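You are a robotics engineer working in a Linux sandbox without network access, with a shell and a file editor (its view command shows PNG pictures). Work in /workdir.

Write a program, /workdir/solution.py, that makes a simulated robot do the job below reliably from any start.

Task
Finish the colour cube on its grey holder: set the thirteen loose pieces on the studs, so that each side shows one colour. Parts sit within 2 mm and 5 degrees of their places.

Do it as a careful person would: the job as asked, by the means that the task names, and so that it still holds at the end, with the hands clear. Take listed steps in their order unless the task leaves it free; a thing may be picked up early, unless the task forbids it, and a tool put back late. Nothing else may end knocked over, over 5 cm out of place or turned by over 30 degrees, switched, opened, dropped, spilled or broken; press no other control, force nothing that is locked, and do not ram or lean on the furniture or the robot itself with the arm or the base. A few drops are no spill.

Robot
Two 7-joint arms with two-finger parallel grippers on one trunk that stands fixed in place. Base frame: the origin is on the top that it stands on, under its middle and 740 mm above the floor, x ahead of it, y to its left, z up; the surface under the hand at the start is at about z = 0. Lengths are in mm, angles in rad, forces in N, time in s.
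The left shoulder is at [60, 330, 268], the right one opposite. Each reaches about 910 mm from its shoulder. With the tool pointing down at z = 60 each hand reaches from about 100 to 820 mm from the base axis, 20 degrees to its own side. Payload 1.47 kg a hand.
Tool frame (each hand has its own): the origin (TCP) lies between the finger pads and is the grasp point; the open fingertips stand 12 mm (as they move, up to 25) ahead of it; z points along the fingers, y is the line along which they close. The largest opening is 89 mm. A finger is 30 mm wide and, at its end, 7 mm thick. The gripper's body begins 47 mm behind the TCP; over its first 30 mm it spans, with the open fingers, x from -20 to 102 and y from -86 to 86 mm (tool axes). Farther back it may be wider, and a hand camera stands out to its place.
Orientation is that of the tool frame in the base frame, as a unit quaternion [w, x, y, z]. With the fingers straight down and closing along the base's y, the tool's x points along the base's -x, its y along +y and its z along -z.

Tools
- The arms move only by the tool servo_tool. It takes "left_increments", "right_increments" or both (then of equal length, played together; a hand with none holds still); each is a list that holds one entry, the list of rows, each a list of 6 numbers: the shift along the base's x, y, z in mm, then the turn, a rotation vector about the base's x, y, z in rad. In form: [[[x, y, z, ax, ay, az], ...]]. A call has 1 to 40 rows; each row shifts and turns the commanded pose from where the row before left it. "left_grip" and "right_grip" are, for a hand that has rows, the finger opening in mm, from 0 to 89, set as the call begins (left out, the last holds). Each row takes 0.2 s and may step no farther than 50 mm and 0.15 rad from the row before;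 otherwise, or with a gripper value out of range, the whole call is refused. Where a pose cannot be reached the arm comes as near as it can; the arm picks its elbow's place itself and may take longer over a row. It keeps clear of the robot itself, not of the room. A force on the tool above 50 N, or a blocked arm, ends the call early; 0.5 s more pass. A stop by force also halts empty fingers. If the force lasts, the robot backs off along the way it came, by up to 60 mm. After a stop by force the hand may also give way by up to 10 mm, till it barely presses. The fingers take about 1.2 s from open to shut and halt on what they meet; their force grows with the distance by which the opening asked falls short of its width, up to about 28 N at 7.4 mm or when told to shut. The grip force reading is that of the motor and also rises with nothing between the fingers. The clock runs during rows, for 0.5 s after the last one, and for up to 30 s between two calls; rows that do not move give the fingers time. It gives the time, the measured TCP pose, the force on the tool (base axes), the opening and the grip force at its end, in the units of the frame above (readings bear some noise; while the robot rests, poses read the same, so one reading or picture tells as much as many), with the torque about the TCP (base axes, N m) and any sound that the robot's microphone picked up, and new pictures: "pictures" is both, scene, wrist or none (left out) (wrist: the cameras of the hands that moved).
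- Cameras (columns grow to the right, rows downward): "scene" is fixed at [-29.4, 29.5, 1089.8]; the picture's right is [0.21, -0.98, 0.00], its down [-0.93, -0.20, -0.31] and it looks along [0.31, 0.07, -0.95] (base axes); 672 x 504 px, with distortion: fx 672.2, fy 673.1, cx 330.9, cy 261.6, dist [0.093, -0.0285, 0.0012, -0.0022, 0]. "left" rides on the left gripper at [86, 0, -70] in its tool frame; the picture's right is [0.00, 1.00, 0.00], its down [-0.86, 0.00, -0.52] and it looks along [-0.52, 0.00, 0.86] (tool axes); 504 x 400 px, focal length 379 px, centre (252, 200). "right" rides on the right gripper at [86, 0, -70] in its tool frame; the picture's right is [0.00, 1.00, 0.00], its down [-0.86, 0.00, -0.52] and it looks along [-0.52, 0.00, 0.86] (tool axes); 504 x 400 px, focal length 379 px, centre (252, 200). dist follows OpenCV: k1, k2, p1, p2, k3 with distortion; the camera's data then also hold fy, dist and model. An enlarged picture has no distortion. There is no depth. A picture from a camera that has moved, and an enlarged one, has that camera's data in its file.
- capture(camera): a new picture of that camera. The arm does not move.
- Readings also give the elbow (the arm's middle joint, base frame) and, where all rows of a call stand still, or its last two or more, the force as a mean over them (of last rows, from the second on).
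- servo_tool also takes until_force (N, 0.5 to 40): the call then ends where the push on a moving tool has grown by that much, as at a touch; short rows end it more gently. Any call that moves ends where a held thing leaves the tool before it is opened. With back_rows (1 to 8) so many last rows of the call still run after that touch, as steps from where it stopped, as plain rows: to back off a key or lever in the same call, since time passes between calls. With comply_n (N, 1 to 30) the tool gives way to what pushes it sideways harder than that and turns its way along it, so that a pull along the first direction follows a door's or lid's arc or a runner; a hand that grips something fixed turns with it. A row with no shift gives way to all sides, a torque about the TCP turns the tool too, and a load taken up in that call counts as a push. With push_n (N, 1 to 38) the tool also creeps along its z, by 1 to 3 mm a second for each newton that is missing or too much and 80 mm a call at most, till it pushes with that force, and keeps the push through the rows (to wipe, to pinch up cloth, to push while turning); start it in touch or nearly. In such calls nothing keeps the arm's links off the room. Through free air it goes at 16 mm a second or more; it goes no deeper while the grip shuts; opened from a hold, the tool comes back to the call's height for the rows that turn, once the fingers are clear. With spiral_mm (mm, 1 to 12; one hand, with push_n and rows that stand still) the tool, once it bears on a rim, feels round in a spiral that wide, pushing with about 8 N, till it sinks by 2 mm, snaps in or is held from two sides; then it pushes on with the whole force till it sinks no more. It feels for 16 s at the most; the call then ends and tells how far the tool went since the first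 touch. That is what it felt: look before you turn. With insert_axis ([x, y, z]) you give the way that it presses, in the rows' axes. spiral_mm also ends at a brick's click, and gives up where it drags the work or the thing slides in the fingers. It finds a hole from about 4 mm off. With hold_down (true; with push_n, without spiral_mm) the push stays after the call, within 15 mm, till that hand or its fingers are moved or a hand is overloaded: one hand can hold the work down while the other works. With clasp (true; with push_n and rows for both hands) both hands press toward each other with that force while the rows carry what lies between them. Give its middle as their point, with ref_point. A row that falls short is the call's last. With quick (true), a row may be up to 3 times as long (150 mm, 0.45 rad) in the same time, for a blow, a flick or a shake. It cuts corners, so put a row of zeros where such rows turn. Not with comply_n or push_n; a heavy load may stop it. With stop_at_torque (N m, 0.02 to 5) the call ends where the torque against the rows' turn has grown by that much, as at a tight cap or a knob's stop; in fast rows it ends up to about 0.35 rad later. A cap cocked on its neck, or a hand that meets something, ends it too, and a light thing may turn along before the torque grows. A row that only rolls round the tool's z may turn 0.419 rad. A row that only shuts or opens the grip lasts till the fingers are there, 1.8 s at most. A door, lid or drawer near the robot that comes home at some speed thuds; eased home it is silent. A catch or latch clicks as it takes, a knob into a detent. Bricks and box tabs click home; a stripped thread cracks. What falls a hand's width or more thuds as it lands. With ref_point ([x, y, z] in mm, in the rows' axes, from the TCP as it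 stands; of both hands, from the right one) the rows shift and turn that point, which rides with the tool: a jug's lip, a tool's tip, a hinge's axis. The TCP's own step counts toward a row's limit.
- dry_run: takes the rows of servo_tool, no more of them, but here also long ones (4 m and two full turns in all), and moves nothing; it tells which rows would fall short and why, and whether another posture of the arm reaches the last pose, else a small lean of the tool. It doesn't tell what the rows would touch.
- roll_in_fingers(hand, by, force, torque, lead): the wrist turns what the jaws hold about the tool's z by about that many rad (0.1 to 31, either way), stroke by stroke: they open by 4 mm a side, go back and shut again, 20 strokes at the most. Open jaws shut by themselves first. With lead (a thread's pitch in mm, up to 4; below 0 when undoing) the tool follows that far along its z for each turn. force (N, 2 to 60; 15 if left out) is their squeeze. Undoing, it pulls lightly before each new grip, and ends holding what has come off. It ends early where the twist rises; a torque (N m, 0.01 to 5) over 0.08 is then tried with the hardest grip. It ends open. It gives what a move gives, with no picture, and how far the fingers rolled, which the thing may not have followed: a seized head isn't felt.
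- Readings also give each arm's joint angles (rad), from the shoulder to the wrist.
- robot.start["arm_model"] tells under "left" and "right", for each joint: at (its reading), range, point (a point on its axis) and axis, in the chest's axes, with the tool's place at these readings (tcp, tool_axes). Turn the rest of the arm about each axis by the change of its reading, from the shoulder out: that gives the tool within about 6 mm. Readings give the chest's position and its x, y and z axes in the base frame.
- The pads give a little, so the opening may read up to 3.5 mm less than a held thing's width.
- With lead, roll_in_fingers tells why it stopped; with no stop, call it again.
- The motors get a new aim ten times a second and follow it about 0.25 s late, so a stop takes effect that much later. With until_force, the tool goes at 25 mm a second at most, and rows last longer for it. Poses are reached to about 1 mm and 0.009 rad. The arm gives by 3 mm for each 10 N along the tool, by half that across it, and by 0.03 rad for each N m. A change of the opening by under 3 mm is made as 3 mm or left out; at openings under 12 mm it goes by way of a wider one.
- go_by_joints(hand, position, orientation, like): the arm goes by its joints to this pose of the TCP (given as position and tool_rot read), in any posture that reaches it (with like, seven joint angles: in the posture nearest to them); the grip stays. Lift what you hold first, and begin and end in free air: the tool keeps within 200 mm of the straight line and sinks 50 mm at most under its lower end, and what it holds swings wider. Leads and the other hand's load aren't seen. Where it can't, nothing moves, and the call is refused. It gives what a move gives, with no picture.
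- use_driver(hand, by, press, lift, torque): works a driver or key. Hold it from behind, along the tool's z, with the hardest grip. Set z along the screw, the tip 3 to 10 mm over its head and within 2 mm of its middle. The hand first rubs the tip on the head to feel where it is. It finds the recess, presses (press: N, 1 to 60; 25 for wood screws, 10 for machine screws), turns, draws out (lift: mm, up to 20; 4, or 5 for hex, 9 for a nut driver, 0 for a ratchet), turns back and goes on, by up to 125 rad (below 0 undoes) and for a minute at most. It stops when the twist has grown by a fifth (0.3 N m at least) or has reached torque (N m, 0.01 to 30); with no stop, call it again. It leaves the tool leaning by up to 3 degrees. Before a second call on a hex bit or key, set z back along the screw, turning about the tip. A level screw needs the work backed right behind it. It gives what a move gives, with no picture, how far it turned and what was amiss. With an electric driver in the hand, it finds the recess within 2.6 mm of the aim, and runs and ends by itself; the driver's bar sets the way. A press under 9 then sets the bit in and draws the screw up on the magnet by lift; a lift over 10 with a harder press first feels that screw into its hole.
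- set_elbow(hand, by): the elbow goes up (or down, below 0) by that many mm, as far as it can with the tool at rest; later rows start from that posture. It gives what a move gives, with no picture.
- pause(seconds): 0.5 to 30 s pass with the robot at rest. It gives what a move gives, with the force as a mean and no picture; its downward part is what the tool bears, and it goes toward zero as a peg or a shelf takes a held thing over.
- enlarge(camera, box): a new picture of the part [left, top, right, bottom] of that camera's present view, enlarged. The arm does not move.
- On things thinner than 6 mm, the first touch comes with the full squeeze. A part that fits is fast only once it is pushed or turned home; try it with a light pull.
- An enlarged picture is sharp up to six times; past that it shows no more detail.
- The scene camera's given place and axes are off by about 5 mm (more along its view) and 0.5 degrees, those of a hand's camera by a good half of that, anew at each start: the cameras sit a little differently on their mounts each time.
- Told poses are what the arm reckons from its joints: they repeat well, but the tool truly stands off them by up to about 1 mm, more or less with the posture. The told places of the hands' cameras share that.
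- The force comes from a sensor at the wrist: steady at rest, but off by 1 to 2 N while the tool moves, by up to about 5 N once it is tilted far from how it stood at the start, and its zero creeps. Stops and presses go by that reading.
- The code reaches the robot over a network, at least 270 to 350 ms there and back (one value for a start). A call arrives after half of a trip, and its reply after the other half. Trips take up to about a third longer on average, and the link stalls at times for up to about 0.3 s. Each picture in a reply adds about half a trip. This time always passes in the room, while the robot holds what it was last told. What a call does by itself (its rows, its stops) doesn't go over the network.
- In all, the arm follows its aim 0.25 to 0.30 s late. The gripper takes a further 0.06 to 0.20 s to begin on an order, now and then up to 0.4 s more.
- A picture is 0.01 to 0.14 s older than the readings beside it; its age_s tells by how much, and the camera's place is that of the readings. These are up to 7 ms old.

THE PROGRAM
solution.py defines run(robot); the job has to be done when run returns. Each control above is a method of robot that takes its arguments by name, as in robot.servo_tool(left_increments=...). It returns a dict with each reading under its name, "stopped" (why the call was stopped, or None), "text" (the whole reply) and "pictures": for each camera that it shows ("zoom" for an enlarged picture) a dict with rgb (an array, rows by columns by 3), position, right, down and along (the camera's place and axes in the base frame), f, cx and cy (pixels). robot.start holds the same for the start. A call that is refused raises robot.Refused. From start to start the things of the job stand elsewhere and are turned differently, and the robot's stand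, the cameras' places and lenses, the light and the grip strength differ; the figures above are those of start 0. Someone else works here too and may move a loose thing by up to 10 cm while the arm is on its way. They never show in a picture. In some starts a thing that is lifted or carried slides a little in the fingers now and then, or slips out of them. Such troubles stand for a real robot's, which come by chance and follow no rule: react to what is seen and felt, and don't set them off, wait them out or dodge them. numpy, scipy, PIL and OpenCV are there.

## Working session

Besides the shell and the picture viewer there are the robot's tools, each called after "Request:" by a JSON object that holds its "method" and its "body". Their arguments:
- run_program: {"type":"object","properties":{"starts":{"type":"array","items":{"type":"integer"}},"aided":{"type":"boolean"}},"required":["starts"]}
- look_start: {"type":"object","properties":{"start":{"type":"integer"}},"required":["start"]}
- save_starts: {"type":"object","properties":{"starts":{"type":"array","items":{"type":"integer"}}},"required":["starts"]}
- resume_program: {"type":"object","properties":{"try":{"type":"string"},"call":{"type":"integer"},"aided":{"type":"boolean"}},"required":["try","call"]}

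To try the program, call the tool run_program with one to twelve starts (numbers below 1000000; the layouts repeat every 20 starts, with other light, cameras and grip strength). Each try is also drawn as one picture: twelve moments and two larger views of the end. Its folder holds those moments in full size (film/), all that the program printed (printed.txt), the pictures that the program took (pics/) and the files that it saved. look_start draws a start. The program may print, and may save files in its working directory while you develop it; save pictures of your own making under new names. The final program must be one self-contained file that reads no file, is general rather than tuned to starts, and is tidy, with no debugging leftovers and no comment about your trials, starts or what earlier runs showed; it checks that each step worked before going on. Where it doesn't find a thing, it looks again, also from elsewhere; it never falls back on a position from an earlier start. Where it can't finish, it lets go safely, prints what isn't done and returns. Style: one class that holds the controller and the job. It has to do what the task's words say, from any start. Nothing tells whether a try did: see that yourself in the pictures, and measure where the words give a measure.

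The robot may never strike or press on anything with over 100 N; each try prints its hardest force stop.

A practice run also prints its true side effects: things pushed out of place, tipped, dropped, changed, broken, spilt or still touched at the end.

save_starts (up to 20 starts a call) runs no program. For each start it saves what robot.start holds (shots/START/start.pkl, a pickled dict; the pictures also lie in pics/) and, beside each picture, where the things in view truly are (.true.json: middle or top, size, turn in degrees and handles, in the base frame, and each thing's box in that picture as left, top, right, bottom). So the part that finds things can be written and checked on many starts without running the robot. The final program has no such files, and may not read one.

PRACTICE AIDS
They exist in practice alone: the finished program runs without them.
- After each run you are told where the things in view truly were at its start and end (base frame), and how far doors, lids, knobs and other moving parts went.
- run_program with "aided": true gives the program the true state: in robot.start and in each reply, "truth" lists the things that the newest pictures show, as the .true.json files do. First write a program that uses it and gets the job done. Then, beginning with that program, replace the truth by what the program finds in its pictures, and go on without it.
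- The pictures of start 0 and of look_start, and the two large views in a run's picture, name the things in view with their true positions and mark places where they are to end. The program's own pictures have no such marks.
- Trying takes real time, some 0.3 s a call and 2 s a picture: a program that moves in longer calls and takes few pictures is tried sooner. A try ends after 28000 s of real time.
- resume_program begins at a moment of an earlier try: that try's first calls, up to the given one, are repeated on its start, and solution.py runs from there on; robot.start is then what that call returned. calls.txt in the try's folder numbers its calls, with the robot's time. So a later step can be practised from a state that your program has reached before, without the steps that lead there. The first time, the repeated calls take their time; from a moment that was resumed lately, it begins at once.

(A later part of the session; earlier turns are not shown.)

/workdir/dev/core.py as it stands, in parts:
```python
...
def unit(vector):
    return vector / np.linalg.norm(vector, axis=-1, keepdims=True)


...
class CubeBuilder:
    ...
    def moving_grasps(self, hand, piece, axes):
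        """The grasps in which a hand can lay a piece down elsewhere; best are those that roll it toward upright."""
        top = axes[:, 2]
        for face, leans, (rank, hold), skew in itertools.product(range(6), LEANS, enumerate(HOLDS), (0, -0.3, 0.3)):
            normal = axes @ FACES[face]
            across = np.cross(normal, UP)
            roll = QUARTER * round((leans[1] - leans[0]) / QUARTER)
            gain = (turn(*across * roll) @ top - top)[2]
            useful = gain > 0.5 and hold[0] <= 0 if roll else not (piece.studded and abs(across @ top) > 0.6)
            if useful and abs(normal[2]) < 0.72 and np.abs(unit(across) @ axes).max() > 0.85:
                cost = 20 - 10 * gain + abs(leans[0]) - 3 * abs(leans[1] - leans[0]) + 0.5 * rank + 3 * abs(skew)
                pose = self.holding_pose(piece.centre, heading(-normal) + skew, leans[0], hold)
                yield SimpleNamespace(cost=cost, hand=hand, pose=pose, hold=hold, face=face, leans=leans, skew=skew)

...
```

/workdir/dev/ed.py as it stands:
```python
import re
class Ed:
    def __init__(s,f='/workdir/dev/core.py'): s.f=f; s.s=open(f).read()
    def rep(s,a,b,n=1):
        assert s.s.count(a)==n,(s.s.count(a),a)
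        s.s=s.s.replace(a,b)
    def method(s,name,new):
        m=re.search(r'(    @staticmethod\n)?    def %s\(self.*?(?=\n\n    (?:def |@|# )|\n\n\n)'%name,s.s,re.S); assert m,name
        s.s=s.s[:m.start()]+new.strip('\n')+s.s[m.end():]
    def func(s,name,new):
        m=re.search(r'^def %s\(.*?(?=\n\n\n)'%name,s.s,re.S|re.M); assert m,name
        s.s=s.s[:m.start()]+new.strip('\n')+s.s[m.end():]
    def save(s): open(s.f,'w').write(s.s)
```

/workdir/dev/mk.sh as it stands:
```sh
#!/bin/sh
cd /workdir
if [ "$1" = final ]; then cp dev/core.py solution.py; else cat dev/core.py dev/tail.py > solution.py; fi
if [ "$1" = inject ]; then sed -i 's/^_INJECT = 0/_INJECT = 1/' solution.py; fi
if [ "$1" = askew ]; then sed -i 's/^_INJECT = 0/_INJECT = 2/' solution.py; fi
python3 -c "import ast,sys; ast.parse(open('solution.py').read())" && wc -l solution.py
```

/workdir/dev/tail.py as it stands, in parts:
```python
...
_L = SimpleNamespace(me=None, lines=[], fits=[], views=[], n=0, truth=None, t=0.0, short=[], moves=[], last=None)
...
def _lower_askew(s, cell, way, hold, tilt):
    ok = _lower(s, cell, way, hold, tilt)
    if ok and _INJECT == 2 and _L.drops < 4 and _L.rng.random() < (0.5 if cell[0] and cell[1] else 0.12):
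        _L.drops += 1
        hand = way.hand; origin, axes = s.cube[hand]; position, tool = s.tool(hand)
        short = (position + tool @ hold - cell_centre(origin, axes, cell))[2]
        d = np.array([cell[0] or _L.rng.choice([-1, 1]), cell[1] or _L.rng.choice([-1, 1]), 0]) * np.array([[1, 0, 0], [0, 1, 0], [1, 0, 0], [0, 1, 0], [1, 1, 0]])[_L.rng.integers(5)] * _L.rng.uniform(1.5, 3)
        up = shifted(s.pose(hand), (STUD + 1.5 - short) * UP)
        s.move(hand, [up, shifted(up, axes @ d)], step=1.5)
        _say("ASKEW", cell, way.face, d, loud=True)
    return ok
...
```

Request:
{"method": "run_program", "body": {"starts": [340,342,343,345,347,354], "aided": true}}

```text
start 340: the program ran to its end; ended at 971 s after 530 calls; force stops 0; side effects: none; picture: runs/027_start340/film.png
truly, at the start (base frame, mm): studded piece middle [311.0, -48.0, 17.0], turned -98.0 degrees; studded piece middle [191.0, 179.0, 17.0], turned -126.0 degrees; studded piece middle [395.0, -46.0, 17.0], turned -90.0 degrees; studded piece middle [199.0, 258.0, 17.0], turned -97.0 degrees; plain piece middle [158.0, -17.0, 12.0], turned 147.0 degrees; edge piece middle [314.0, 409.0, 12.0], turned 108.0 degrees; edge piece middle [367.0, 215.0, 12.0], turned -174.0 degrees; edge piece middle [445.0, 94.0, 12.0], turned 74.0 degrees; edge piece middle [278.0, 484.0, 12.0], turned 1.0 degrees; corner piece middle [333.0, -193.0, 12.0], turned -87.0 degrees; corner piece middle [206.0, 37.0, 12.0], turned 26.0 degrees; corner piece middle [523.0, -196.0, 12.0], turned -1.0 degrees; corner piece middle [463.0, -14.0, 12.0], turned 169.0 degrees; tennis ball middle [513.0, 383.0, 33.0], turned 62.0 degrees; cube leaflet middle [633.0, 90.0, 133.0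], turned -90.0 degrees
truly, at the end (base frame, mm): studded piece middle [364.0, 65.0, 59.0], turned -90.0 degrees; studded piece middle [314.0, 65.0, 59.0], turned -90.0 degrees; studded piece middle [314.0, 115.0, 59.0], turned -90.0 degrees; plain piece middle [339.0, 90.0, 80.0], turned -89.0 degrees; edge piece middle [364.0, 90.0, 80.0], turned -90.0 degrees; edge piece middle [314.0, 90.0, 80.0], turned -90.0 degrees; edge piece middle [339.0, 115.0, 80.0], turned -90.0 degrees; edge piece middle [339.0, 65.0, 80.0], turned -90.0 degrees; corner piece middle [364.0, 115.0, 80.0], turned -90.0 degrees; corner piece middle [365.0, 65.0, 80.0], turned -90.0 degrees; corner piece middle [314.0, 65.0, 80.0], turned -90.0 degrees; corner piece middle [313.0, 115.0, 80.0], turned -90.0 degrees; tennis ball middle [513.0, 383.0, 33.0], turned 62.0 degrees; fan motor middle [419.0, -490.0, 11.0], turned -90.0 degrees; fan shell middle [297.0, -510.0, 11.0], turned -87.0 degrees; fan rotor middle [434.0, -585.0, 10.0], turned -90.0 degrees
The cube is finished.
[103 193] pick ((1, 1, 1), 'left', 0, None) [311.4 -47.6  42.4] False [ 0.  0. 30.] 0
[145 264] ASKEW (1, -1, 1) 0 [ 1.7 -1.7  0. ]
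[193 341] ASKEW (-1, 1, 1) 1 [-2.8  0.   0. ]
[215 378] ASKEW (0, 0, 2) 2 [2.5 0.  0. ]
[221 386] check (0, 0, 2) False plai [7.8 0.3 4.6] yaw -90.0 tilt 26
[294 561] inspect 0 of 1
[301 574] pick (None, 'left', 1, (0, 0)) [346.7  87.7 105.3] False [-4.  0. 22.] 0
[315 599] inspect 0 of 1
[362 681] ASKEW (1, 0, 2) 3 [0. 2. 0.]
[530 971] END open [] pics 176 real 896

start 342: the program ran to its end; ended at 1142 s after 618 calls; force stops 0; side effects: none; picture: runs/027_start342/film.png
truly, at the start (base frame, mm): studded piece middle [270.0, 166.0, 17.0], turned 25.0 degrees; studded piece middle [260.0, -233.0, 17.0], turned -124.0 degrees; studded piece middle [303.0, -115.0, 17.0], turned 92.0 degrees; studded piece middle [201.0, 267.0, 17.0], turned 14.0 degrees; plain piece middle [269.0, -160.0, 12.0], turned 6.0 degrees; edge piece middle [424.0, 19.0, 12.0], turned -84.0 degrees; edge piece middle [345.0, 189.0, 12.0], turned 27.0 degrees; edge piece middle [129.0, -90.0, 12.0], turned -94.0 degrees; edge piece middle [419.0, 209.0, 12.0], turned -166.0 degrees; corner piece middle [404.0, 109.0, 12.0], turned -10.0 degrees; corner piece middle [246.0, 382.0, 12.0], turned -35.0 degrees; corner piece middle [128.0, 135.0, 12.0], turned -88.0 degrees; corner piece middle [54.0, 135.0, 12.0], turned 64.0 degrees; cube leaflet middle [583.0, 40.0, 133.0], turned -90.0 degrees; tennis ball middle [444.0, 365.0, 33.0], turned 98.0 degrees
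truly, at the end (base frame, mm): studded piece middle [314.0, 65.0, 59.0], turned -90.0 degrees; studded piece middle [314.0, 15.0, 59.0], turned -89.0 degrees; studded piece middle [264.0, 15.0, 59.0], turned -90.0 degrees; studded piece middle [264.0, 65.0, 59.0], turned -90.0 degrees; plain piece middle [289.0, 40.0, 80.0], turned 178.0 degrees; edge piece middle [314.0, 40.0, 80.0], turned -90.0 degrees; edge piece middle [264.0, 40.0, 80.0], turned -90.0 degrees; edge piece middle [289.0, 65.0, 80.0], turned -90.0 degrees; edge piece middle [289.0, 15.0, 80.0], turned -90.0 degrees; corner piece middle [314.0, 65.0, 80.0], turned -90.0 degrees; corner piece middle [314.0, 15.0, 80.0], turned -90.0 degrees; corner piece middle [264.0, 15.0, 80.0], turned -91.0 degrees; corner piece middle [264.0, 65.0, 80.0], turned -90.0 degrees; tennis ball middle [444.0, 365.0, 33.0], turned 98.0 degrees; fan motor middle [369.0, -540.0, 11.0], turned -90.0 degrees; fan shell middle [247.0, -560.0, 11.0], turned -87.0 degrees
The cube is finished.
[160 280] ASKEW (-1, -1, 1) 2 [ 0.  -2.1  0. ]
[201 352] ASKEW (-1, 1, 1) 2 [-1.5  1.5  0. ]
[264 458] ASKEW (-1, 0, 2) 2 [ 0.  -1.8  0. ]
[270 465] check (-1, 0, 2) False edge [ -1.9 -10.3   3.5] yaw -98.0 tilt 27
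[343 613] inspect 0 of 1
[348 624] pick (None, 'left', 0, (0, 0)) [258.   29.8 106.7] False [-4.  0. 22.] 0.3
[399 731] inspect 0 of 1
[406 745] pick (None, 'left', 0, (0, 1.08)) [204.8  67.1  37.3] False [-4.  0. 22.] 0
[420 772] inspect 0 of 1
[456 846] ASKEW (-1, 0, 2) 0 [-2.  0.  0.]
[618 1142] END open [] pics 211 real 1032

start 343: the program ran to its end; ended at 907 s after 486 calls; force stops 0; side effects: none; picture: runs/027_start343/film.png
truly, at the start (base frame, mm): studded piece middle [191.0, 96.0, 17.0], turned 31.0 degrees; studded piece middle [238.0, -135.0, 17.0], turned 40.0 degrees; studded piece middle [188.0, -252.0, 17.0], turned -40.0 degrees; studded piece middle [307.0, 243.0, 17.0], turned 140.0 degrees; plain piece middle [384.0, -109.0, 12.0], turned -79.0 degrees; edge piece middle [457.0, -7.0, 12.0], turned 103.0 degrees; edge piece middle [244.0, -59.0, 12.0], turned 50.0 degrees; edge piece middle [386.0, -178.0, 12.0], turned -126.0 degrees; edge piece middle [256.0, 95.0, 12.0], turned -24.0 degrees; corner piece middle [352.0, -296.0, 12.0], turned -107.0 degrees; corner piece middle [413.0, 143.0, 12.0], turned 48.0 degrees; corner piece middle [435.0, -203.0, 12.0], turned -58.0 degrees; corner piece middle [411.0, -26.0, 12.0], turned 21.0 degrees; cube leaflet middle [617.0, -69.0, 133.0], turned -94.0 degrees; tennis ball middle [489.0, 322.0, 33.0], turned 77.0 degrees
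truly, at the end (base frame, mm): studded piece middle [364.0, 15.0, 59.0], turned -91.0 degrees; studded piece middle [364.0, -35.0, 59.0], turned -90.0 degrees; studded piece middle [314.0, -35.0, 59.0], turned -90.0 degrees; studded piece middle [314.0, 15.0, 59.0], turned -90.0 degrees; plain piece middle [339.0, -10.0, 80.0], turned 90.0 degrees; edge piece middle [364.0, -10.0, 80.0], turned -90.0 degrees; edge piece middle [314.0, -10.0, 80.0], turned -90.0 degrees; edge piece middle [339.0, 15.0, 80.0], turned -90.0 degrees; edge piece middle [339.0, -35.0, 80.0], turned -90.0 degrees; corner piece middle [364.0, 15.0, 80.0], turned -91.0 degrees; corner piece middle [364.0, -35.0, 80.0], turned -90.0 degrees; corner piece middle [314.0, -35.0, 80.0], turned -89.0 degrees; corner piece middle [314.0, 15.0, 80.0], turned -90.0 degrees; tennis ball middle [489.0, 322.0, 33.0], turned 77.0 degrees; fan motor middle [419.0, -590.0, 11.0], turned -90.0 degrees
The cube is finished.
[129 230] ASKEW (1, 1, 1) 0 [0.  2.2 0. ]
[191 345] ASKEW (-1, -1, 1) 2 [ 0. -3.  0.]
[245 444] pick ((1, 0, 2), 'right', 2, None) [452.2  -7.6  42.1] False [ 4.  0. 30.] 0
[282 518] STOP ['move', 'travel', 'place'] [258.9, -49.7, 85.2] stopped in row 7 (left hand): the held thing left the tool; the comman
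[302 559] pick ((-1, 0, 2), 'right', 4, (-0.35, 0.87)) [ 287.1 -100.4   31.6] True [-4.  0. 22.] -0.3
[307 570] set_down [ 313.  -201.2   53.3] False
[486 906] END open [] pics 149 real 763

start 345: the program ran to its end; ended at 810 s after 446 calls; force stops 0; side effects: none; picture: runs/027_start345/film.png
truly, at the start (base frame, mm): studded piece middle [269.0, 93.0, 17.0], turned -165.0 degrees; studded piece middle [474.0, 23.0, 17.0], turned -134.0 degrees; studded piece middle [149.0, 47.0, 17.0], turned -172.0 degrees; studded piece middle [335.0, 219.0, 17.0], turned -132.0 degrees; plain piece middle [223.0, -132.0, 12.0], turned -134.0 degrees; edge piece middle [436.0, -49.0, 12.0], turned -127.0 degrees; edge piece middle [311.0, -143.0, 12.0], turned -12.0 degrees; edge piece middle [463.0, -104.0, 12.0], turned 144.0 degrees; edge piece middle [474.0, 167.0, 12.0], turned -62.0 degrees; corner piece middle [381.0, -322.0, 12.0], turned 55.0 degrees; corner piece middle [409.0, -107.0, 12.0], turned 3.0 degrees; corner piece middle [342.0, 143.0, 12.0], turned 174.0 degrees; corner piece middle [318.0, 297.0, 12.0], turned 21.0 degrees; tennis ball middle [486.0, 310.0, 33.0], turned 68.0 degrees; cube leaflet middle [634.0, 7.0, 133.0], turned -90.0 degrees
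truly, at the end (base frame, mm): studded piece middle [364.0, 15.0, 59.0], turned -90.0 degrees; studded piece middle [364.0, -35.0, 59.0], turned -91.0 degrees; studded piece middle [314.0, -35.0, 59.0], turned -90.0 degrees; studded piece middle [314.0, 15.0, 59.0], turned -90.0 degrees; plain piece middle [339.0, -10.0, 80.0], turned 0.0 degrees; edge piece middle [364.0, -10.0, 80.0], turned -90.0 degrees; edge piece middle [314.0, -10.0, 80.0], turned -90.0 degrees; edge piece middle [339.0, 15.0, 80.0], turned -90.0 degrees; edge piece middle [339.0, -35.0, 80.0], turned -90.0 degrees; corner piece middle [364.0, 15.0, 80.0], turned -90.0 degrees; corner piece middle [364.0, -35.0, 80.0], turned -91.0 degrees; corner piece middle [314.0, -35.0, 80.0], turned -89.0 degrees; corner piece middle [314.0, 15.0, 80.0], turned -89.0 degrees; tennis ball middle [486.0, 310.0, 33.0], turned 68.0 degrees; fan motor middle [419.0, -590.0, 11.0], turned -90.0 degrees
The cube is finished.
[145 253] ASKEW (1, -1, 1) 3 [ 0.  -2.9  0. ]
[170 295] ASKEW (-1, -1, 1) 3 [-2.9 -2.9  0. ]
[191 332] ASKEW (-1, 1, 1) 1 [0.  2.4 0. ]
[233 407] ASKEW (1, 0, 2) 0 [2.2 0.  0. ]
[314 550] STOP ['move', 'travel', 'place'] [375.5, -213.5, 85.6] stopped in row 12 (right hand): the held thing left the tool; the comm
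[337 599] STOP ['move', 'travel', 'set_down'] [331.3, -188.5, 74.2] stopped in row 23 (right hand): the held thing left the tool; the comm
[337 599] set_down [ 331.3 -188.5   74.2] False
[446 809] END open [] pics 141 real 726

start 347: the program ran to its end; ended at 782 s after 439 calls; force stops 0; side effects: none; picture: runs/027_start347/film.png
truly, at the start (base frame, mm): studded piece middle [103.0, 25.0, 17.0], turned 127.0 degrees; studded piece middle [349.0, -147.0, 17.0], turned -35.0 degrees; studded piece middle [418.0, -252.0, 17.0], turned -12.0 degrees; studded piece middle [376.0, -80.0, 17.0], turned -86.0 degrees; plain piece middle [310.0, -70.0, 12.0], turned 34.0 degrees; edge piece middle [367.0, 172.0, 12.0], turned -113.0 degrees; edge piece middle [434.0, -105.0, 12.0], turned 116.0 degrees; edge piece middle [233.0, -182.0, 12.0], turned 25.0 degrees; edge piece middle [238.0, 158.0, 12.0], turned 130.0 degrees; corner piece middle [317.0, 222.0, 12.0], turned -24.0 degrees; corner piece middle [437.0, 67.0, 12.0], turned -66.0 degrees; corner piece middle [245.0, -312.0, 12.0], turned -58.0 degrees; corner piece middle [226.0, -85.0, 12.0], turned -54.0 degrees; cube leaflet middle [580.0, 47.0, 133.0], turned -89.0 degrees; tennis ball middle [504.0, 375.0, 33.0], turned 55.0 degrees
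truly, at the end (base frame, mm): studded piece middle [314.0, 65.0, 59.0], turned -90.0 degrees; studded piece middle [314.0, 15.0, 59.0], turned -90.0 degrees; studded piece middle [264.0, 15.0, 59.0], turned -90.0 degrees; studded piece middle [264.0, 65.0, 59.0], turned -90.0 degrees; plain piece middle [289.0, 40.0, 80.0], turned -180.0 degrees; edge piece middle [314.0, 40.0, 80.0], turned -90.0 degrees; edge piece middle [264.0, 40.0, 80.0], turned -90.0 degrees; edge piece middle [289.0, 65.0, 80.0], turned -90.0 degrees; edge piece middle [289.0, 15.0, 80.0], turned -90.0 degrees; corner piece middle [314.0, 65.0, 80.0], turned -90.0 degrees; corner piece middle [314.0, 15.0, 80.0], turned -90.0 degrees; corner piece middle [264.0, 15.0, 80.0], turned -90.0 degrees; corner piece middle [264.0, 65.0, 80.0], turned -90.0 degrees; tennis ball middle [504.0, 375.0, 33.0], turned 55.0 degrees; fan motor middle [369.0, -540.0, 11.0], turned -90.0 degrees; fan shell middle [247.0, -560.0, 11.0], turned -87.0 degrees
The cube is finished.
[151 276] ASKEW (1, 1, 1) 1 [0. 2. 0.]
[172 308] ASKEW (1, -1, 1) 0 [ 0.  -1.6  0. ]
[194 349] ASKEW (-1, -1, 1) 2 [-2.5 -2.5  0. ]
[203 364] pick ((-1, 1, 1), 'right', 1, None) [375.1 -80.4  42.4] False [ 0.  0. 30.] 0
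[225 404] ASKEW (-1, 1, 1) 2 [-1.6  0.   0. ]
[439 782] END open [] pics 130 real 702

start 354: the program ran to its end; ended at 755 s after 429 calls; force stops 0; side effects: none; picture: runs/027_start354/film.png
truly, at the start (base frame, mm): studded piece middle [403.0, -81.0, 17.0], turned 167.0 degrees; studded piece middle [366.0, 51.0, 17.0], turned -178.0 degrees; studded piece middle [448.0, -205.0, 17.0], turned -9.0 degrees; studded piece middle [172.0, -48.0, 17.0], turned -77.0 degrees; plain piece middle [308.0, -184.0, 12.0], turned -69.0 degrees; edge piece middle [76.0, 125.0, 12.0], turned -95.0 degrees; edge piece middle [378.0, -273.0, 12.0], turned 66.0 degrees; edge piece middle [192.0, -94.0, 12.0], turned 7.0 degrees; edge piece middle [116.0, -15.0, 12.0], turned 22.0 degrees; corner piece middle [432.0, 48.0, 12.0], turned 89.0 degrees; corner piece middle [394.0, 320.0, 12.0], turned 115.0 degrees; corner piece middle [107.0, 39.0, 12.0], turned -36.0 degrees; corner piece middle [333.0, 173.0, 12.0], turned -73.0 degrees; cube leaflet middle [583.0, -10.0, 133.0], turned -90.0 degrees; tennis ball middle [492.0, 310.0, 33.0], turned 65.0 degrees
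truly, at the end (base frame, mm): studded piece middle [314.0, -35.0, 59.0], turned -90.0 degrees; studded piece middle [264.0, -35.0, 59.0], turned -90.0 degrees; studded piece middle [264.0, 15.0, 59.0], turned -91.0 degrees; plain piece middle [289.0, -10.0, 80.0], turned 90.0 degrees; edge piece middle [314.0, -10.0, 80.0], turned -90.0 degrees; edge piece middle [264.0, -10.0, 80.0], turned -90.0 degrees; edge piece middle [289.0, 15.0, 80.0], turned -90.0 degrees; edge piece middle [289.0, -35.0, 80.0], turned -90.0 degrees; corner piece middle [314.0, 15.0, 80.0], turned -90.0 degrees; corner piece middle [314.0, -34.0, 80.0], turned -90.0 degrees; corner piece middle [264.0, -34.0, 80.0], turned -91.0 degrees; corner piece middle [264.0, 15.0, 80.0], turned -90.0 degrees; tennis ball middle [492.0, 310.0, 33.0], turned 65.0 degrees; fan motor middle [369.0, -590.0, 11.0], turned -90.0 degrees
The cube is finished.
[132 232] ASKEW (1, 1, 1) 1 [2.1 2.1 0. ]
[337 592] ASKEW (1, 1, 2) 0 [0.  2.3 0. ]
[368 648] pick ((-1, -1, 2), 'left', 2, None) [106.5  39.   42. ] False [ 0.  0. 30.] 0
[429 755] END open [] pics 136 real 697
```

```bash
cd /workdir && awk -F'[][ ]' '$2>=283 && $2<=322' runs/027_start340/trace.txt | grep -vE "wall|fit " | cut -c1-210; echo; awk -F'[][ ]' '$2>=335 && $2<=350 || $2>=398 && $2<=408' runs/027_start342/trace.txt | grep -vE "wall|fit " | cut -c1-210
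```

```text
[284 542]    move/travel/inspect left [419.5, 89.2, 165.1] o 88.8 F [0.5, 0.3, 0.0]  
[285 542]   perched [346.5  90.2  84.2] tilt 26.56 q 0.77 plai [ 0.5 -0.2  0.8] yaw -90.0 tilt 26
[287 547]    move/travel/inspect left [338.9, 170.0, 164.6] o 88.8 F [0.3, 0.1, 0.3]  
[288 547]   perched [346.8  89.6  83.5] tilt 26.39 q 0.84 plai [0.2 0.4 1.5] yaw -90.0 tilt 26
[290 556]    move/travel/inspect left [260.6, 90.6, 164.3] o 88.8 F [0.2, 0.2, -0.1]  
[293 561]    move/travel/inspect left [341.2, 11.0, 164.8] o 88.8 F [0.2, 0.0, 0.2]  
[294 561]   perched [346.7  91.7  83.3] tilt 26.44 q 0.84 plai [ 0.3 -1.7  1.7] yaw -90.0 tilt 26
[294 561] inspect 0 of 1
[296 564]    move/travel/pick left [348.8, 88.6, 149.9] o 34.3 F [0.1, 0.1, 0.3]  
[297 565]    move/pick/handle left [348.4, 88.4, 127.5] o 34.3 F [0.3, 0.1, 0.3]  
[298 567]    move/pick/handle left [348.4, 88.4, 105.3] o 34.3 F [0.3, 0.5, 0.1]  
[299 569]    grip/pick/handle left [348.4, 87.9, 108.1] o 28.4 F [-1.2, 1.0, 6.4]  
[300 573]    grip/pick/handle left [348.2, 87.3, 110.7] o 35.6 F [0.3, -0.1, 0.3]  
[301 574]    move/pick/handle left [348.5, 88.2, 150.0] o 35.6 F [0.5, 0.1, 0.0]  
[301 574] pick (None, 'left', 1, (0, 0)) [346.7  87.7 105.3] False [-4.  0. 22.] 0
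[303 578]    move/travel/inspect left [420.7, 90.2, 164.2] o 88.8 F [0.4, -0.2, -0.2]  
[304 578]   perched [347.  90.  83.] tilt 26.91 q 0.78 plai [1. 0. 2.] yaw -90.0 tilt 26
[306 583]    move/travel/inspect left [340.2, 171.3, 164.8] o 88.8 F [0.6, 0.3, 0.2]  
[307 583]   perched [348.6  89.3  83.6] tilt 26.26 q 0.8 plai [-0.6  0.7  1.4] yaw -90.0 tilt 26
[309 593]    move/travel/inspect left [260.5, 92.3, 165.1] o 88.8 F [0.4, -0.5, -0.1]  
[311 595]    move/swing/travel left [261.1, 92.1, 225.1] o 88.8 F [0.4, -0.2, 0.4]  
[312 597]    swing/travel/inspect left [339.9, 9.8, 225.0] o 88.8 F [0.7, 0.0, 0.2]  
[314 599]    move/travel/inspect left [339.2, 10.0, 165.5] o 88.8 F [0.0, 0.3, 0.5]  
[315 599]   perched [348.7  90.8  83.7] tilt 26.23 q 0.83 plai [-0.7 -0.8  1.3] yaw -90.0 tilt 26
[315 599] inspect 0 of 1
[317 604]    move/travel/pick left [352.4, 90.1, 150.7] o 34.6 F [0.5, 0.1, -0.2]  
[318 605]    move/pick/handle left [352.8, 90.2, 128.1] o 34.6 F [0.7, -0.1, 0.4]  
[319 606]    move/pick/handle left [352.4, 90.5, 106.1] o 34.6 F [0.5, -0.1, 0.2]  
[320 608]    grip/pick/handle left [352.4, 90.5, 106.2] o 24.4 F [0.5, 0.4, 0.5]  
[320 608] pick (None, 'left', 2, (0, 0)) [352.7  90.8 105.7] True [-4.  0. 22.] 0
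[322 612]    move/travel/set_down left [359.5, 315.4, 54.5] o 24.4 F [0.5, -0.2, 0.1]  

[336 598]    move/travel/inspect left [288.5, 120.3, 165.1] o 88.9 F [0.2, -0.3, -0.1]  
[339 608]    move/travel/inspect left [209.3, 41.5, 165.0] o 88.9 F [0.0, -0.2, 0.1]  
[340 608]   perched [266.1  31.1  79.9] tilt 27.24 q 0.77 edge [-4.1 -1.1  4.1] yaw -98.0 tilt 27
[342 613]    move/travel/inspect left [290.0, -39.5, 165.6] o 88.9 F [0.4, -0.5, 0.5]  
[343 613]   perched [262.   30.4  84.7] tilt 27.09 q 0.84 edge [ 0.  -0.4 -0.7] yaw -98.0 tilt 27
[343 613] inspect 0 of 1
[345 619]    move/travel/pick left [258.2, 30.7, 151.0] o 34.8 F [0.3, -0.4, 0.1]  
[346 620]    move/pick/handle left [258.3, 30.4, 128.9] o 34.8 F [0.0, 0.0, 0.2]  
[347 622]    move/pick/handle left [258.6, 29.9, 110.2] o 35.2 F [1.0, -1.3, 1.4] stopped in row 5 (left hand): the force on the tool changed by as much as was asked; the c 
[348 624]    move/pick/handle left [257.5, 30.6, 151.7] o 34.8 F [0.1, -0.3, 0.0]  
[348 624] pick (None, 'left', 0, (0, 0)) [258.   29.8 106.7] False [-4.  0. 22.] 0.3
[349 625]    move/swing/survey left [257.2, 30.7, 224.7] o 34.8 F [0.2, -0.2, 0.0]  
[350 630]    swing/survey/advance left [208.8, 40.4, 279.9] o 34.8 F [0.2, -0.3, 0.0]  
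[398 731]    move/travel/inspect left [289.9, -39.1, 165.2] o 88.9 F [0.2, -0.5, 0.0]  
[399 731]   perched [263.5  32.6  84.4] tilt 26.63 q 0.8 edge [-0.5 -0.6 -0.4] yaw -96.0 tilt 27
[399 731] inspect 0 of 1
[401 737]    move/travel/pick left [205.7, 68.0, 82.3] o 34.3 F [0.2, -0.2, 0.2]  
[402 738]    move/pick/handle left [205.8, 68.0, 59.7] o 34.3 F [0.1, -0.2, 0.2]  
[403 740]    move/pick/handle left [205.6, 68.2, 37.1] o 34.3 F [0.2, -0.3, 0.1]  
[404 742]    grip/pick/handle left [205.6, 68.2, 37.2] o 9.2 F [0.1, -0.3, 0.2]  
[405 744]    grip/pick/handle left [205.6, 68.2, 37.1] o 35.2 F [0.0, -0.3, 0.2]  
[406 745]    move/pick/handle left [206.1, 67.6, 82.0] o 35.2 F [0.1, -0.6, 0.1]  
[406 745] pick (None, 'left', 0, (0, 1.08)) [204.8  67.1  37.3] False [-4.  0. 22.] 0
[408 752]    move/travel/inspect left [370.7, 41.3, 164.7] o 88.9 F [0.3, -0.1, -0.1]  
```

```bash
cd /workdir && python3 - <<'EOF'
import sys
sys.path.insert(0,'dev')
from ed import Ed
e=Ed()
e.rep('''            if useful and abs(normal[2]) < 0.72 and np.abs(unit(across) @ axes).max() > 0.85:
                cost = 20 - 10 * gain + abs(leans[0]) - 3 * abs(leans[1] - leans[0]) + 0.5 * rank + 3 * abs(skew)
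''','''            square = np.abs(unit(across) @ axes).max() if abs(normal[2]) < 0.72 else 0
            if useful and square > 0.85:
                cost = (40 - 20 * square - 10 * gain + abs(leans[0]) - 3 * abs(leans[1] - leans[0])
                        + 0.5 * rank + 3 * abs(skew))
''')
e.save()
s=open('dev/tail.py').read()
s=s.replace("(0.5 if cell[0] and cell[1] else 0.12)","(0.7 if cell[0] and cell[1] else 0.0)").replace("_L.rng.uniform(1.5, 3)","_L.rng.uniform(3.3, 5)").replace("_L.drops < 4 and _L.rng","_L.drops < 6 and (_L.drops < 3 or cell[2] == 2) and _L.rng")
open('dev/tail.py','w').write(s)
EOF
awk 'length>120' dev/core.py; sh dev/mk.sh askew
```

```text
1523 solution.py
```

Request:
{"method": "run_program", "body": {"starts": [360,362,363,365,367,374], "aided": true}}

```text
start 360: the program ran to its end; ended at 1253 s after 705 calls; force stops 0; side effects: none; picture: runs/028_start360/film.png
truly, at the start (base frame, mm): studded piece middle [311.0, -48.0, 17.0], turned -98.0 degrees; studded piece middle [191.0, 179.0, 17.0], turned -126.0 degrees; studded piece middle [395.0, -47.0, 17.0], turned -90.0 degrees; studded piece middle [199.0, 258.0, 17.0], turned -97.0 degrees; plain piece middle [158.0, -17.0, 12.0], turned 147.0 degrees; edge piece middle [314.0, 409.0, 12.0], turned 108.0 degrees; edge piece middle [367.0, 215.0, 12.0], turned -174.0 degrees; edge piece middle [445.0, 94.0, 12.0], turned 74.0 degrees; edge piece middle [279.0, 484.0, 12.0], turned 1.0 degrees; corner piece middle [333.0, -193.0, 12.0], turned -88.0 degrees; corner piece middle [206.0, 37.0, 12.0], turned 26.0 degrees; corner piece middle [523.0, -196.0, 12.0], turned -1.0 degrees; corner piece middle [463.0, -14.0, 12.0], turned 169.0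 degrees; tennis ball middle [513.0, 383.0, 33.0], turned 62.0 degrees; cube leaflet middle [633.0, 90.0, 133.0], turned -90.0 degrees
truly, at the end (base frame, mm): studded piece middle [364.0, 115.0, 59.0], turned -90.0 degrees; studded piece middle [364.0, 65.0, 59.0], turned -90.0 degrees; studded piece middle [314.0, 65.0, 59.0], turned -90.0 degrees; studded piece middle [314.0, 115.0, 59.0], turned -91.0 degrees; plain piece middle [339.0, 90.0, 80.0], turned -89.0 degrees; edge piece middle [364.0, 90.0, 80.0], turned -90.0 degrees; edge piece middle [314.0, 90.0, 80.0], turned -91.0 degrees; edge piece middle [339.0, 115.0, 80.0], turned -90.0 degrees; edge piece middle [339.0, 65.0, 80.0], turned -89.0 degrees; corner piece middle [364.0, 115.0, 80.0], turned -90.0 degrees; corner piece middle [364.0, 65.0, 80.0], turned -90.0 degrees; corner piece middle [314.0, 65.0, 80.0], turned -91.0 degrees; corner piece middle [314.0, 115.0, 80.0], turned -91.0 degrees; tennis ball middle [513.0, 383.0, 33.0], turned 62.0 degrees; fan motor middle [419.0, -490.0, 11.0], turned -90.0 degrees; fan shell middle [297.0, -510.0, 11.0], turned -87.0 degrees
The cube is finished.
[266 461] pick (None, 'left', 2, (-0.35, 0.87)) [233.  281.2  34.7] True [-4.  0. 22.] 0
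[291 513] pick ((-1, 1, 1), 'left', 4, (0, 1.08)) [361.3 341.1  34.5] True [-4.  0. 22.] 0
[324 574] pick ((0, 0, 2), 'left', 0, None) [154.9 -15.8  42.3] False [ 0.  0. 30.] 0
[397 700] pick ((0, 1, 2), 'left', 1, None) [441.5  88.   42.4] False [-4.  0. 30.] 0
[456 807] ASKEW (1, 1, 2) 1 [4.9 0.  0. ]
[462 815] check (1, 1, 2) False stud [ -0.5  -0.4 -21.5] yaw -90.0 tilt 0
[495 880] pick ((1, 1, 2), 'left', 5, (0.87, -0.35)) [501.  174.6  31.1] True [ 0.  0. 29.] 0
[519 923] ASKEW (1, 1, 2) 0 [4.8 4.8 0. ]
[525 931] check (1, 1, 2) False stud [  0.5  -0.8 -21.5] yaw -90.0 tilt 0
[542 959] pick ((1, 1, 2), 'left', 4, (0, 1.08)) [489.6 202.   34.4] True [-4.  0. 22.] 0
[567 1005] ASKEW (1, 1, 2) 1 [0.  3.5 0. ]
[573 1013] check (1, 1, 2) False stud [  0.5  -0.8 -21.5] yaw -90.0 tilt 0
[598 1060] pick ((1, 1, 2), 'left', 5, (0.72, -0.35)) [258.4 427.4  31.4] True [-4.  0. 22.] 0
[705 1253] END open [] pics 210 real 1225

start 362: the program ran to its end; ended at 1646 s after 877 calls; force stops 2, the hardest at 50 N; side effects: ball was pushed out of place; picture: runs/028_start362/film.png
truly, at the start (base frame, mm): studded piece middle [270.0, 166.0, 17.0], turned 25.0 degrees; studded piece middle [260.0, -233.0, 17.0], turned -124.0 degrees; studded piece middle [303.0, -115.0, 17.0], turned 92.0 degrees; studded piece middle [201.0, 267.0, 17.0], turned 14.0 degrees; plain piece middle [269.0, -160.0, 12.0], turned 6.0 degrees; edge piece middle [424.0, 19.0, 12.0], turned -84.0 degrees; edge piece middle [345.0, 189.0, 12.0], turned 27.0 degrees; edge piece middle [129.0, -90.0, 12.0], turned -94.0 degrees; edge piece middle [419.0, 209.0, 12.0], turned -166.0 degrees; corner piece middle [404.0, 109.0, 12.0], turned -10.0 degrees; corner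 piece middle [246.0, 382.0, 12.0], turned -35.0 degrees; corner piece middle [128.0, 135.0, 12.0], turned -88.0 degrees; cube leaflet middle [583.0, 40.0, 133.0], turned -90.0 degrees; tennis ball middle [444.0, 365.0, 33.0], turned 98.0 degrees
truly, at the end (base frame, mm): studded piece middle [314.0, 15.0, 59.0], turned -90.0 degrees; studded piece middle [264.0, 15.0, 59.0], turned -90.0 degrees; studded piece middle [264.0, 65.0, 59.0], turned -90.0 degrees; plain piece middle [289.0, 40.0, 80.0], turned 180.0 degrees; edge piece middle [314.0, 40.0, 80.0], turned -90.0 degrees; edge piece middle [264.0, 40.0, 80.0], turned -90.0 degrees; edge piece middle [289.0, 65.0, 80.0], turned -90.0 degrees; edge piece middle [289.0, 15.0, 80.0], turned -90.0 degrees; corner piece middle [314.0, 65.0, 80.0], turned -89.0 degrees; corner piece middle [314.0, 15.0, 80.0], turned -90.0 degrees; corner piece middle [264.0, 15.0, 80.0], turned -90.0 degrees; corner piece middle [264.0, 65.0, 80.0], turned -90.0 degrees; tennis ball middle [413.0, 383.0, 33.0], turned 88.0 degrees; cube leaflet middle [560.0, 213.0, 133.0], turned -102.0 degrees; fan motor middle [369.0, -540.0, 11.0], turned -90.0 degrees; fan shell middle [247.0, -560.0, 11.0], turned -87.0 degrees
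The cube is finished.
[555 998] pick (None, 'left', 0, (0.7, 0.7)) [335.7  84.6 106.6] False [ 0.  0. 29.] 0.3
[599 1088] inspect 0 of 1
[604 1102] pick (None, 'left', 2, (-0.55, -0.55)) [336.6  86.3 103.4] False [-7.  0. 28.] 0.3
[656 1215] inspect 0 of 1
[683 1267] ASKEW (1, 1, 2) 3 [3.5 0.  0. ]
[716 1329] ASKEW (1, -1, 2) 0 [ 3.9 -3.9  0. ]
[722 1337] check (1, -1, 2) False stud [ -1.   -0.9 -21.4] yaw -89.0 tilt 0
[737 1370] LEAN ['move', 'travel', 'pick'] ['the right wrist leant on something, up to 14 N']
[737 1370] STOP ['move', 'travel', 'pick'] [458.4, 2.7, 96.7] stopped in row 30 (right hand): the arm was blocked; the commanded pos
[739 1377] STOP ['move', 'travel', 'pick'] [434.1, 1.9, 128.1] stopped in row 30 (right hand): the force on the tool passed its limit
[743 1388] STOP ['move', 'travel', 'pick'] [458.7, -0.4, 120.9] stopped in row 32 (left hand): the force on the tool passed its limit 
[748 1399] pick ((1, -1, 2), 'right', 0, (0.7, 0.7)) [450.3   1.   31.9] False [-4.  0. 22.] 0
[781 1466] pick ((1, -1, 2), 'left', 4, (0, 1.08)) [ 280.  -142.6   34.5] True [-4.  0. 22.] 0
[877 1645] END open [] pics 331 real 1680

start 363: the program ran to its end; ended at 1366 s after 716 calls; force stops 0; side effects: none; picture: runs/028_start363/film.png
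truly, at the start (base frame, mm): studded piece middle [191.0, 96.0, 17.0], turned 31.0 degrees; studded piece middle [238.0, -135.0, 17.0], turned 40.0 degrees; studded piece middle [188.0, -252.0, 17.0], turned -40.0 degrees; studded piece middle [307.0, 243.0, 17.0], turned 140.0 degrees; plain piece middle [384.0, -109.0, 12.0], turned -79.0 degrees; edge piece middle [457.0, -7.0, 12.0], turned 103.0 degrees; edge piece middle [244.0, -59.0, 12.0], turned 50.0 degrees; edge piece middle [386.0, -178.0, 12.0], turned -126.0 degrees; edge piece middle [256.0, 95.0, 12.0], turned -24.0 degrees; corner piece middle [352.0, -296.0, 12.0], turned -107.0 degrees; corner piece middle [413.0, 143.0, 12.0], turned 48.0 degrees; corner piece middle [435.0, -203.0, 12.0], turned -58.0 degrees; corner piece middle [411.0, -26.0, 12.0], turned 21.0 degrees; tennis ball middle [489.0, 322.0, 33.0], turned 77.0 degrees; cube leaflet middle [617.0, -69.0, 133.0], turned -94.0 degrees
truly, at the end (base frame, mm): studded piece middle [364.0, 15.0, 59.0], turned -90.0 degrees; studded piece middle [364.0, -35.0, 59.0], turned -91.0 degrees; studded piece middle [314.0, -35.0, 59.0], turned -89.0 degrees; studded piece middle [314.0, 15.0, 59.0], turned -90.0 degrees; plain piece middle [339.0, -10.0, 80.0], turned 90.0 degrees; edge piece middle [364.0, -10.0, 80.0], turned -90.0 degrees; edge piece middle [314.0, -10.0, 80.0], turned -90.0 degrees; edge piece middle [339.0, 15.0, 80.0], turned -90.0 degrees; edge piece middle [339.0, -35.0, 80.0], turned -89.0 degrees; corner piece middle [364.0, 15.0, 80.0], turned -91.0 degrees; corner piece middle [364.0, -35.0, 80.0], turned -91.0 degrees; corner piece middle [314.0, -35.0, 80.0], turned -90.0 degrees; corner piece middle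 [314.0, 15.0, 80.0], turned -90.0 degrees; tennis ball middle [489.0, 322.0, 33.0], turned 77.0 degrees
The cube is finished.
[268 509] inspect 0 of 1
[276 526] nudge [363.2 -41.9  58.5] True stud [0.8 6.9 0.5] yaw -91.0 tilt 0
[486 913] ASKEW (1, 1, 2) 1 [4.5 0.  0. ]
[509 951] ASKEW (1, -1, 2) 3 [ 0.  -4.8  0. ]
[515 959] check (1, -1, 2) False stud [  0.2   0.5 -21.5] yaw -91.0 tilt 0
[527 980] pick ((1, -1, 2), 'right', 4, (0, 1.08)) [ 323.4 -234.6   34.7] True [-4.  0. 22.] 0
[557 1042] ASKEW (1, -1, 2) 1 [ 3.6 -3.6  0. ]
[563 1052] check (1, -1, 2) False stud [ -0.2  -0.  -21.5] yaw -91.0 tilt 0
[578 1078] pick ((1, -1, 2), 'right', 3, (0, 1.08)) [ 495.3 -133.1   41.1] False [ 0.  0. 29.] 0
[584 1093] pick ((1, -1, 2), 'right', 1, (-0.35, 0.87)) [ 482.9 -129.9   31.7] True [-4.  0. 22.] 0
[596 1118] pick ((1, -1, 2), 'right', 4, (-0.35, 0.87)) [ 329.1 -183.    31.9] True [-4.  0. 22.] 0
[652 1224] pick ((-1, 1, 2), 'right', 3, (0, 0)) [413.6 -25.7  34. ] False [-4.  0. 22.] -0.3
[663 1248] pick ((-1, 1, 2), 'left', 3, (0, 0)) [416.1 -25.6  34.6] False [-4.  0. 22.] -0.3
[716 1366] END open [] pics 230 real 1362

start 365: the program ran to its end; ended at 942 s after 550 calls; force stops 0; side effects: none; picture: runs/028_start365/film.png
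truly, at the start (base frame, mm): studded piece middle [269.0, 93.0, 17.0], turned -165.0 degrees; studded piece middle [474.0, 22.0, 17.0], turned -134.0 degrees; studded piece middle [149.0, 47.0, 17.0], turned -172.0 degrees; studded piece middle [335.0, 219.0, 17.0], turned -132.0 degrees; plain piece middle [223.0, -132.0, 12.0], turned -134.0 degrees; edge piece middle [436.0, -50.0, 12.0], turned -127.0 degrees; edge piece middle [311.0, -143.0, 12.0], turned -12.0 degrees; edge piece middle [463.0, -104.0, 12.0], turned 144.0 degrees; edge piece middle [474.0, 167.0, 12.0], turned -62.0 degrees; corner piece middle [380.0, -322.0, 12.0], turned 55.0 degrees; corner piece middle [408.0, -107.0, 12.0], turned 3.0 degrees; corner piece middle [342.0, 143.0, 12.0], turned 174.0 degrees; corner piece middle [318.0, 297.0, 12.0], turned 21.0 degrees; tennis ball middle [486.0, 310.0, 33.0], turned 68.0 degrees; cube leaflet middle [634.0, 7.0, 133.0], turned -90.0 degrees
truly, at the end (base frame, mm): studded piece middle [364.0, -35.0, 59.0], turned -90.0 degrees; studded piece middle [314.0, -35.0, 59.0], turned -90.0 degrees; studded piece middle [314.0, 15.0, 59.0], turned -90.0 degrees; plain piece middle [339.0, -10.0, 80.0], turned 0.0 degrees; edge piece middle [364.0, -10.0, 80.0], turned -90.0 degrees; edge piece middle [314.0, -10.0, 80.0], turned -90.0 degrees; edge piece middle [339.0, 15.0, 80.0], turned -89.0 degrees; edge piece middle [339.0, -35.0, 80.0], turned -90.0 degrees; corner piece middle [364.0, 15.0, 80.0], turned -90.0 degrees; corner piece middle [364.0, -35.0, 80.0], turned -90.0 degrees; corner piece middle [313.0, -35.0, 80.0], turned -90.0 degrees; corner piece middle [314.0, 15.0, 80.0], turned -89.0 degrees; fan motor middle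 [419.0, -590.0, 11.0], turned -90.0 degrees
The cube is finished.
[139 225] ASKEW (1, -1, 1) 3 [ 0. -4.  0.]
[160 260] ASKEW (-1, -1, 1) 3 [-3.8 -3.8  0. ]
[310 509] ASKEW (1, 1, 2) 1 [3.5 0.  0. ]
[316 516] check (1, 1, 2) False stud [ -0.1  -0.  -21.4] yaw -90.0 tilt 0
[332 550] pick ((1, 1, 2), 'right', 2, (0, 1.08)) [503.8  43.1  34.2] True [-4.  0. 22.] 0
[353 593] pick ((1, 1, 2), 'right', 4, (0, 1.08)) [ 333.6 -189.3   34.7] True [-4.  0. 22.] 0
[378 636] ASKEW (1, 1, 2) 0 [0.  3.7 0. ]
[384 644] check (1, 1, 2) False stud [ -0.1  -0.  -21.4] yaw -90.0 tilt 0
[400 674] pick ((1, 1, 2), 'left', 4, (0, 1.08)) [366.6 139.3  34.4] True [-4.  0. 22.] 0
[423 714] ASKEW (1, 1, 2) 0 [0.  3.6 0. ]
[444 747] ASKEW (1, -1, 2) 3 [3.4 0.  0. ]
[450 754] check (1, -1, 2) False stud [  0.1  -0.  -21.5] yaw -90.0 tilt 0
[466 783] pick ((1, -1, 2), 'left', 4, (0, 1.08)) [460.6 -47.   34.3] True [-4.  0. 22.] 0
[550 942] END open [] pics 162 real 810

start 367: the program ran to its end; ended at 1331 s after 710 calls; force stops 0; side effects: none; picture: runs/028_start367/film.png
truly, at the start (base frame, mm): studded piece middle [103.0, 25.0, 17.0], turned 127.0 degrees; studded piece middle [349.0, -147.0, 17.0], turned -35.0 degrees; studded piece middle [418.0, -252.0, 17.0], turned -12.0 degrees; studded piece middle [376.0, -80.0, 17.0], turned -86.0 degrees; plain piece middle [310.0, -70.0, 12.0], turned 34.0 degrees; edge piece middle [367.0, 172.0, 12.0], turned -113.0 degrees; edge piece middle [434.0, -105.0, 12.0], turned 116.0 degrees; edge piece middle [233.0, -182.0, 12.0], turned 25.0 degrees; edge piece middle [238.0, 158.0, 12.0], turned 130.0 degrees; corner piece middle [317.0, 222.0, 12.0], turned -24.0 degrees; corner piece middle [437.0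, 67.0, 12.0], turned -66.0 degrees; corner piece middle [245.0, -312.0, 12.0], turned -58.0 degrees; corner piece middle [226.0, -85.0, 12.0], turned -54.0 degrees; cube leaflet middle [580.0, 47.0, 133.0], turned -89.0 degrees; tennis ball middle [504.0, 375.0, 33.0], turned 55.0 degrees
truly, at the end (base frame, mm): studded piece middle [314.0, 65.0, 59.0], turned -90.0 degrees; studded piece middle [314.0, 15.0, 59.0], turned -90.0 degrees; studded piece middle [264.0, 15.0, 59.0], turned -90.0 degrees; studded piece middle [264.0, 65.0, 59.0], turned -89.0 degrees; plain piece middle [289.0, 40.0, 80.0], turned 179.0 degrees; edge piece middle [314.0, 40.0, 80.0], turned -90.0 degrees; edge piece middle [264.0, 40.0, 80.0], turned -90.0 degrees; edge piece middle [289.0, 65.0, 80.0], turned -90.0 degrees; edge piece middle [289.0, 15.0, 80.0], turned -90.0 degrees; corner piece middle [314.0, 65.0, 80.0], turned -90.0 degrees; corner piece middle [314.0, 15.0, 80.0], turned -89.0 degrees; corner piece middle [264.0, 15.0, 80.0], turned -90.0 degrees; corner piece middle [264.0, 65.0, 80.0], turned -89.0 degrees; tennis ball middle [504.0, 375.0, 33.0], turned 55.0 degrees; fan motor middle [369.0, -540.0, 11.0], turned -90.0 degrees; fan shell middle [247.0, -560.0, 11.0], turned -87.0 degrees
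The cube is finished.
[179 331] pick ((1, 1, 1), 'left', 5, (0.87, -0.35)) [265.8 209.   31.1] True [ 0.  0. 29.] 0
[202 375] ASKEW (1, 1, 1) 0 [4.2 0.  0. ]
[208 383] check (1, 1, 1) False stud [ 92.8  -4.8 -38.4] yaw 98.0 tilt 0
[262 484] ASKEW (1, -1, 1) 0 [ 0.  -4.5  0. ]
[297 545] STOP ['move', 'travel', 'place'] [344.0, -37.6, 124.6] stopped in row 6 (right hand): the held thing left the tool; the comma
[445 829] pick ((1, 1, 2), 'left', 0, None) [317.7 221.3  42.1] False [ 0.  0. 30.] 0
[460 856] ASKEW (1, 1, 2) 3 [4.9 0.  0. ]
[466 866] check (1, 1, 2) False stud [ -0.2   0.2 -21.4] yaw -90.0 tilt 0
[491 918] ASKEW (1, 1, 2) 1 [4.7 0.  0. ]
[497 926] check (1, 1, 2) False stud [ -0.2   0.2 -21.4] yaw -90.0 tilt 0
[537 1006] ASKEW (1, 1, 2) 1 [4. 0. 0.]
[543 1014] check (1, 1, 2) False stud [ -0.9  -0.3 -21.4] yaw -90.0 tilt 0
[587 1104] pick ((1, 1, 2), 'right', 4, (0, 1.08)) [ 310.2 -143.5   35.2] True [-4.  0. 22.] 0
[710 1331] END open [] pics 224 real 1223

start 374: the program ran to its end; ended at 1191 s after 631 calls; force stops 0; side effects: none; picture: runs/028_start374/film.png
truly, at the start (base frame, mm): studded piece middle [403.0, -81.0, 17.0], turned 167.0 degrees; studded piece middle [366.0, 51.0, 17.0], turned -178.0 degrees; studded piece middle [448.0, -205.0, 17.0], turned -9.0 degrees; studded piece middle [172.0, -48.0, 17.0], turned -77.0 degrees; plain piece middle [308.0, -184.0, 12.0], turned -69.0 degrees; edge piece middle [76.0, 125.0, 12.0], turned -95.0 degrees; edge piece middle [378.0, -273.0, 12.0], turned 66.0 degrees; edge piece middle [192.0, -94.0, 12.0], turned 7.0 degrees; edge piece middle [116.0, -15.0, 12.0], turned 22.0 degrees; corner piece middle [432.0, 48.0, 12.0], turned 89.0 degrees; corner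 piece middle [394.0, 320.0, 12.0], turned 115.0 degrees; corner piece middle [107.0, 39.0, 12.0], turned -36.0 degrees; corner piece middle [333.0, 173.0, 12.0], turned -73.0 degrees; cube leaflet middle [583.0, -10.0, 133.0], turned -90.0 degrees; tennis ball middle [492.0, 310.0, 33.0], turned 65.0 degrees
truly, at the end (base frame, mm): studded piece middle [314.0, -35.0, 59.0], turned -90.0 degrees; studded piece middle [264.0, -35.0, 59.0], turned -90.0 degrees; studded piece middle [264.0, 15.0, 59.0], turned -89.0 degrees; plain piece middle [289.0, -10.0, 80.0], turned 90.0 degrees; edge piece middle [314.0, -10.0, 80.0], turned -88.0 degrees; edge piece middle [264.0, -10.0, 80.0], turned -89.0 degrees; edge piece middle [289.0, 15.0, 80.0], turned -90.0 degrees; edge piece middle [289.0, -35.0, 80.0], turned -90.0 degrees; corner piece middle [314.0, 15.0, 80.0], turned -90.0 degrees; corner piece middle [314.0, -35.0, 80.0], turned -89.0 degrees; corner piece middle [264.0, -35.0, 80.0], turned -90.0 degrees; corner piece middle [264.0, 15.0, 80.0], turned -88.0 degrees; tennis ball middle [492.0, 310.0, 33.0], turned 65.0 degrees; fan motor middle [369.0, -590.0, 11.0], turned -90.0 degrees
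The cube is finished.
[201 361] check (-1, -1, 1) False stud [50.  -0.   3.4] yaw -90.0 tilt 0
[215 388] pick ((-1, -1, 1), 'right', 4, (0, 1.08)) [164.1   6.8  34.5] True [-4.  0. 22.] 0
[238 436] ASKEW (-1, -1, 1) 3 [ 0.  -3.5  0. ]
[261 477] ASKEW (-1, 1, 1) 1 [-3.8  0.   0. ]
[385 702] ASKEW (1, 1, 2) 0 [3.9 0.  0. ]
[391 710] check (1, 1, 2) False stud [ -0.1   0.1 -21.6] yaw -90.0 tilt 0
[422 774] pick ((1, 1, 2), 'left', 4, (0, 1.08)) [ 305.  -166.1   34.8] True [-4.  0. 22.] 0
[450 833] ASKEW (1, 1, 2) 3 [0.  4.2 0. ]
[456 844] check (1, 1, 2) False stud [  0.3  -0.2 -21.6] yaw -90.0 tilt 0
[473 881] pick ((1, 1, 2), 'left', 5, (0.72, -0.35)) [280.6 183.9  31.5] True [-4.  0. 22.] 0
[516 961] ASKEW (1, -1, 2) 3 [3.8 0.  0. ]
[522 969] check (1, -1, 2) False stud [  0.5  -0.2 -21.6] yaw -90.0 tilt 0
[546 1021] pick ((1, -1, 2), 'right', 4, (0, 1.08)) [409.   28.8  34.3] True [-4.  0. 22.] 0
[631 1191] END open [] pics 188 real 1135
```

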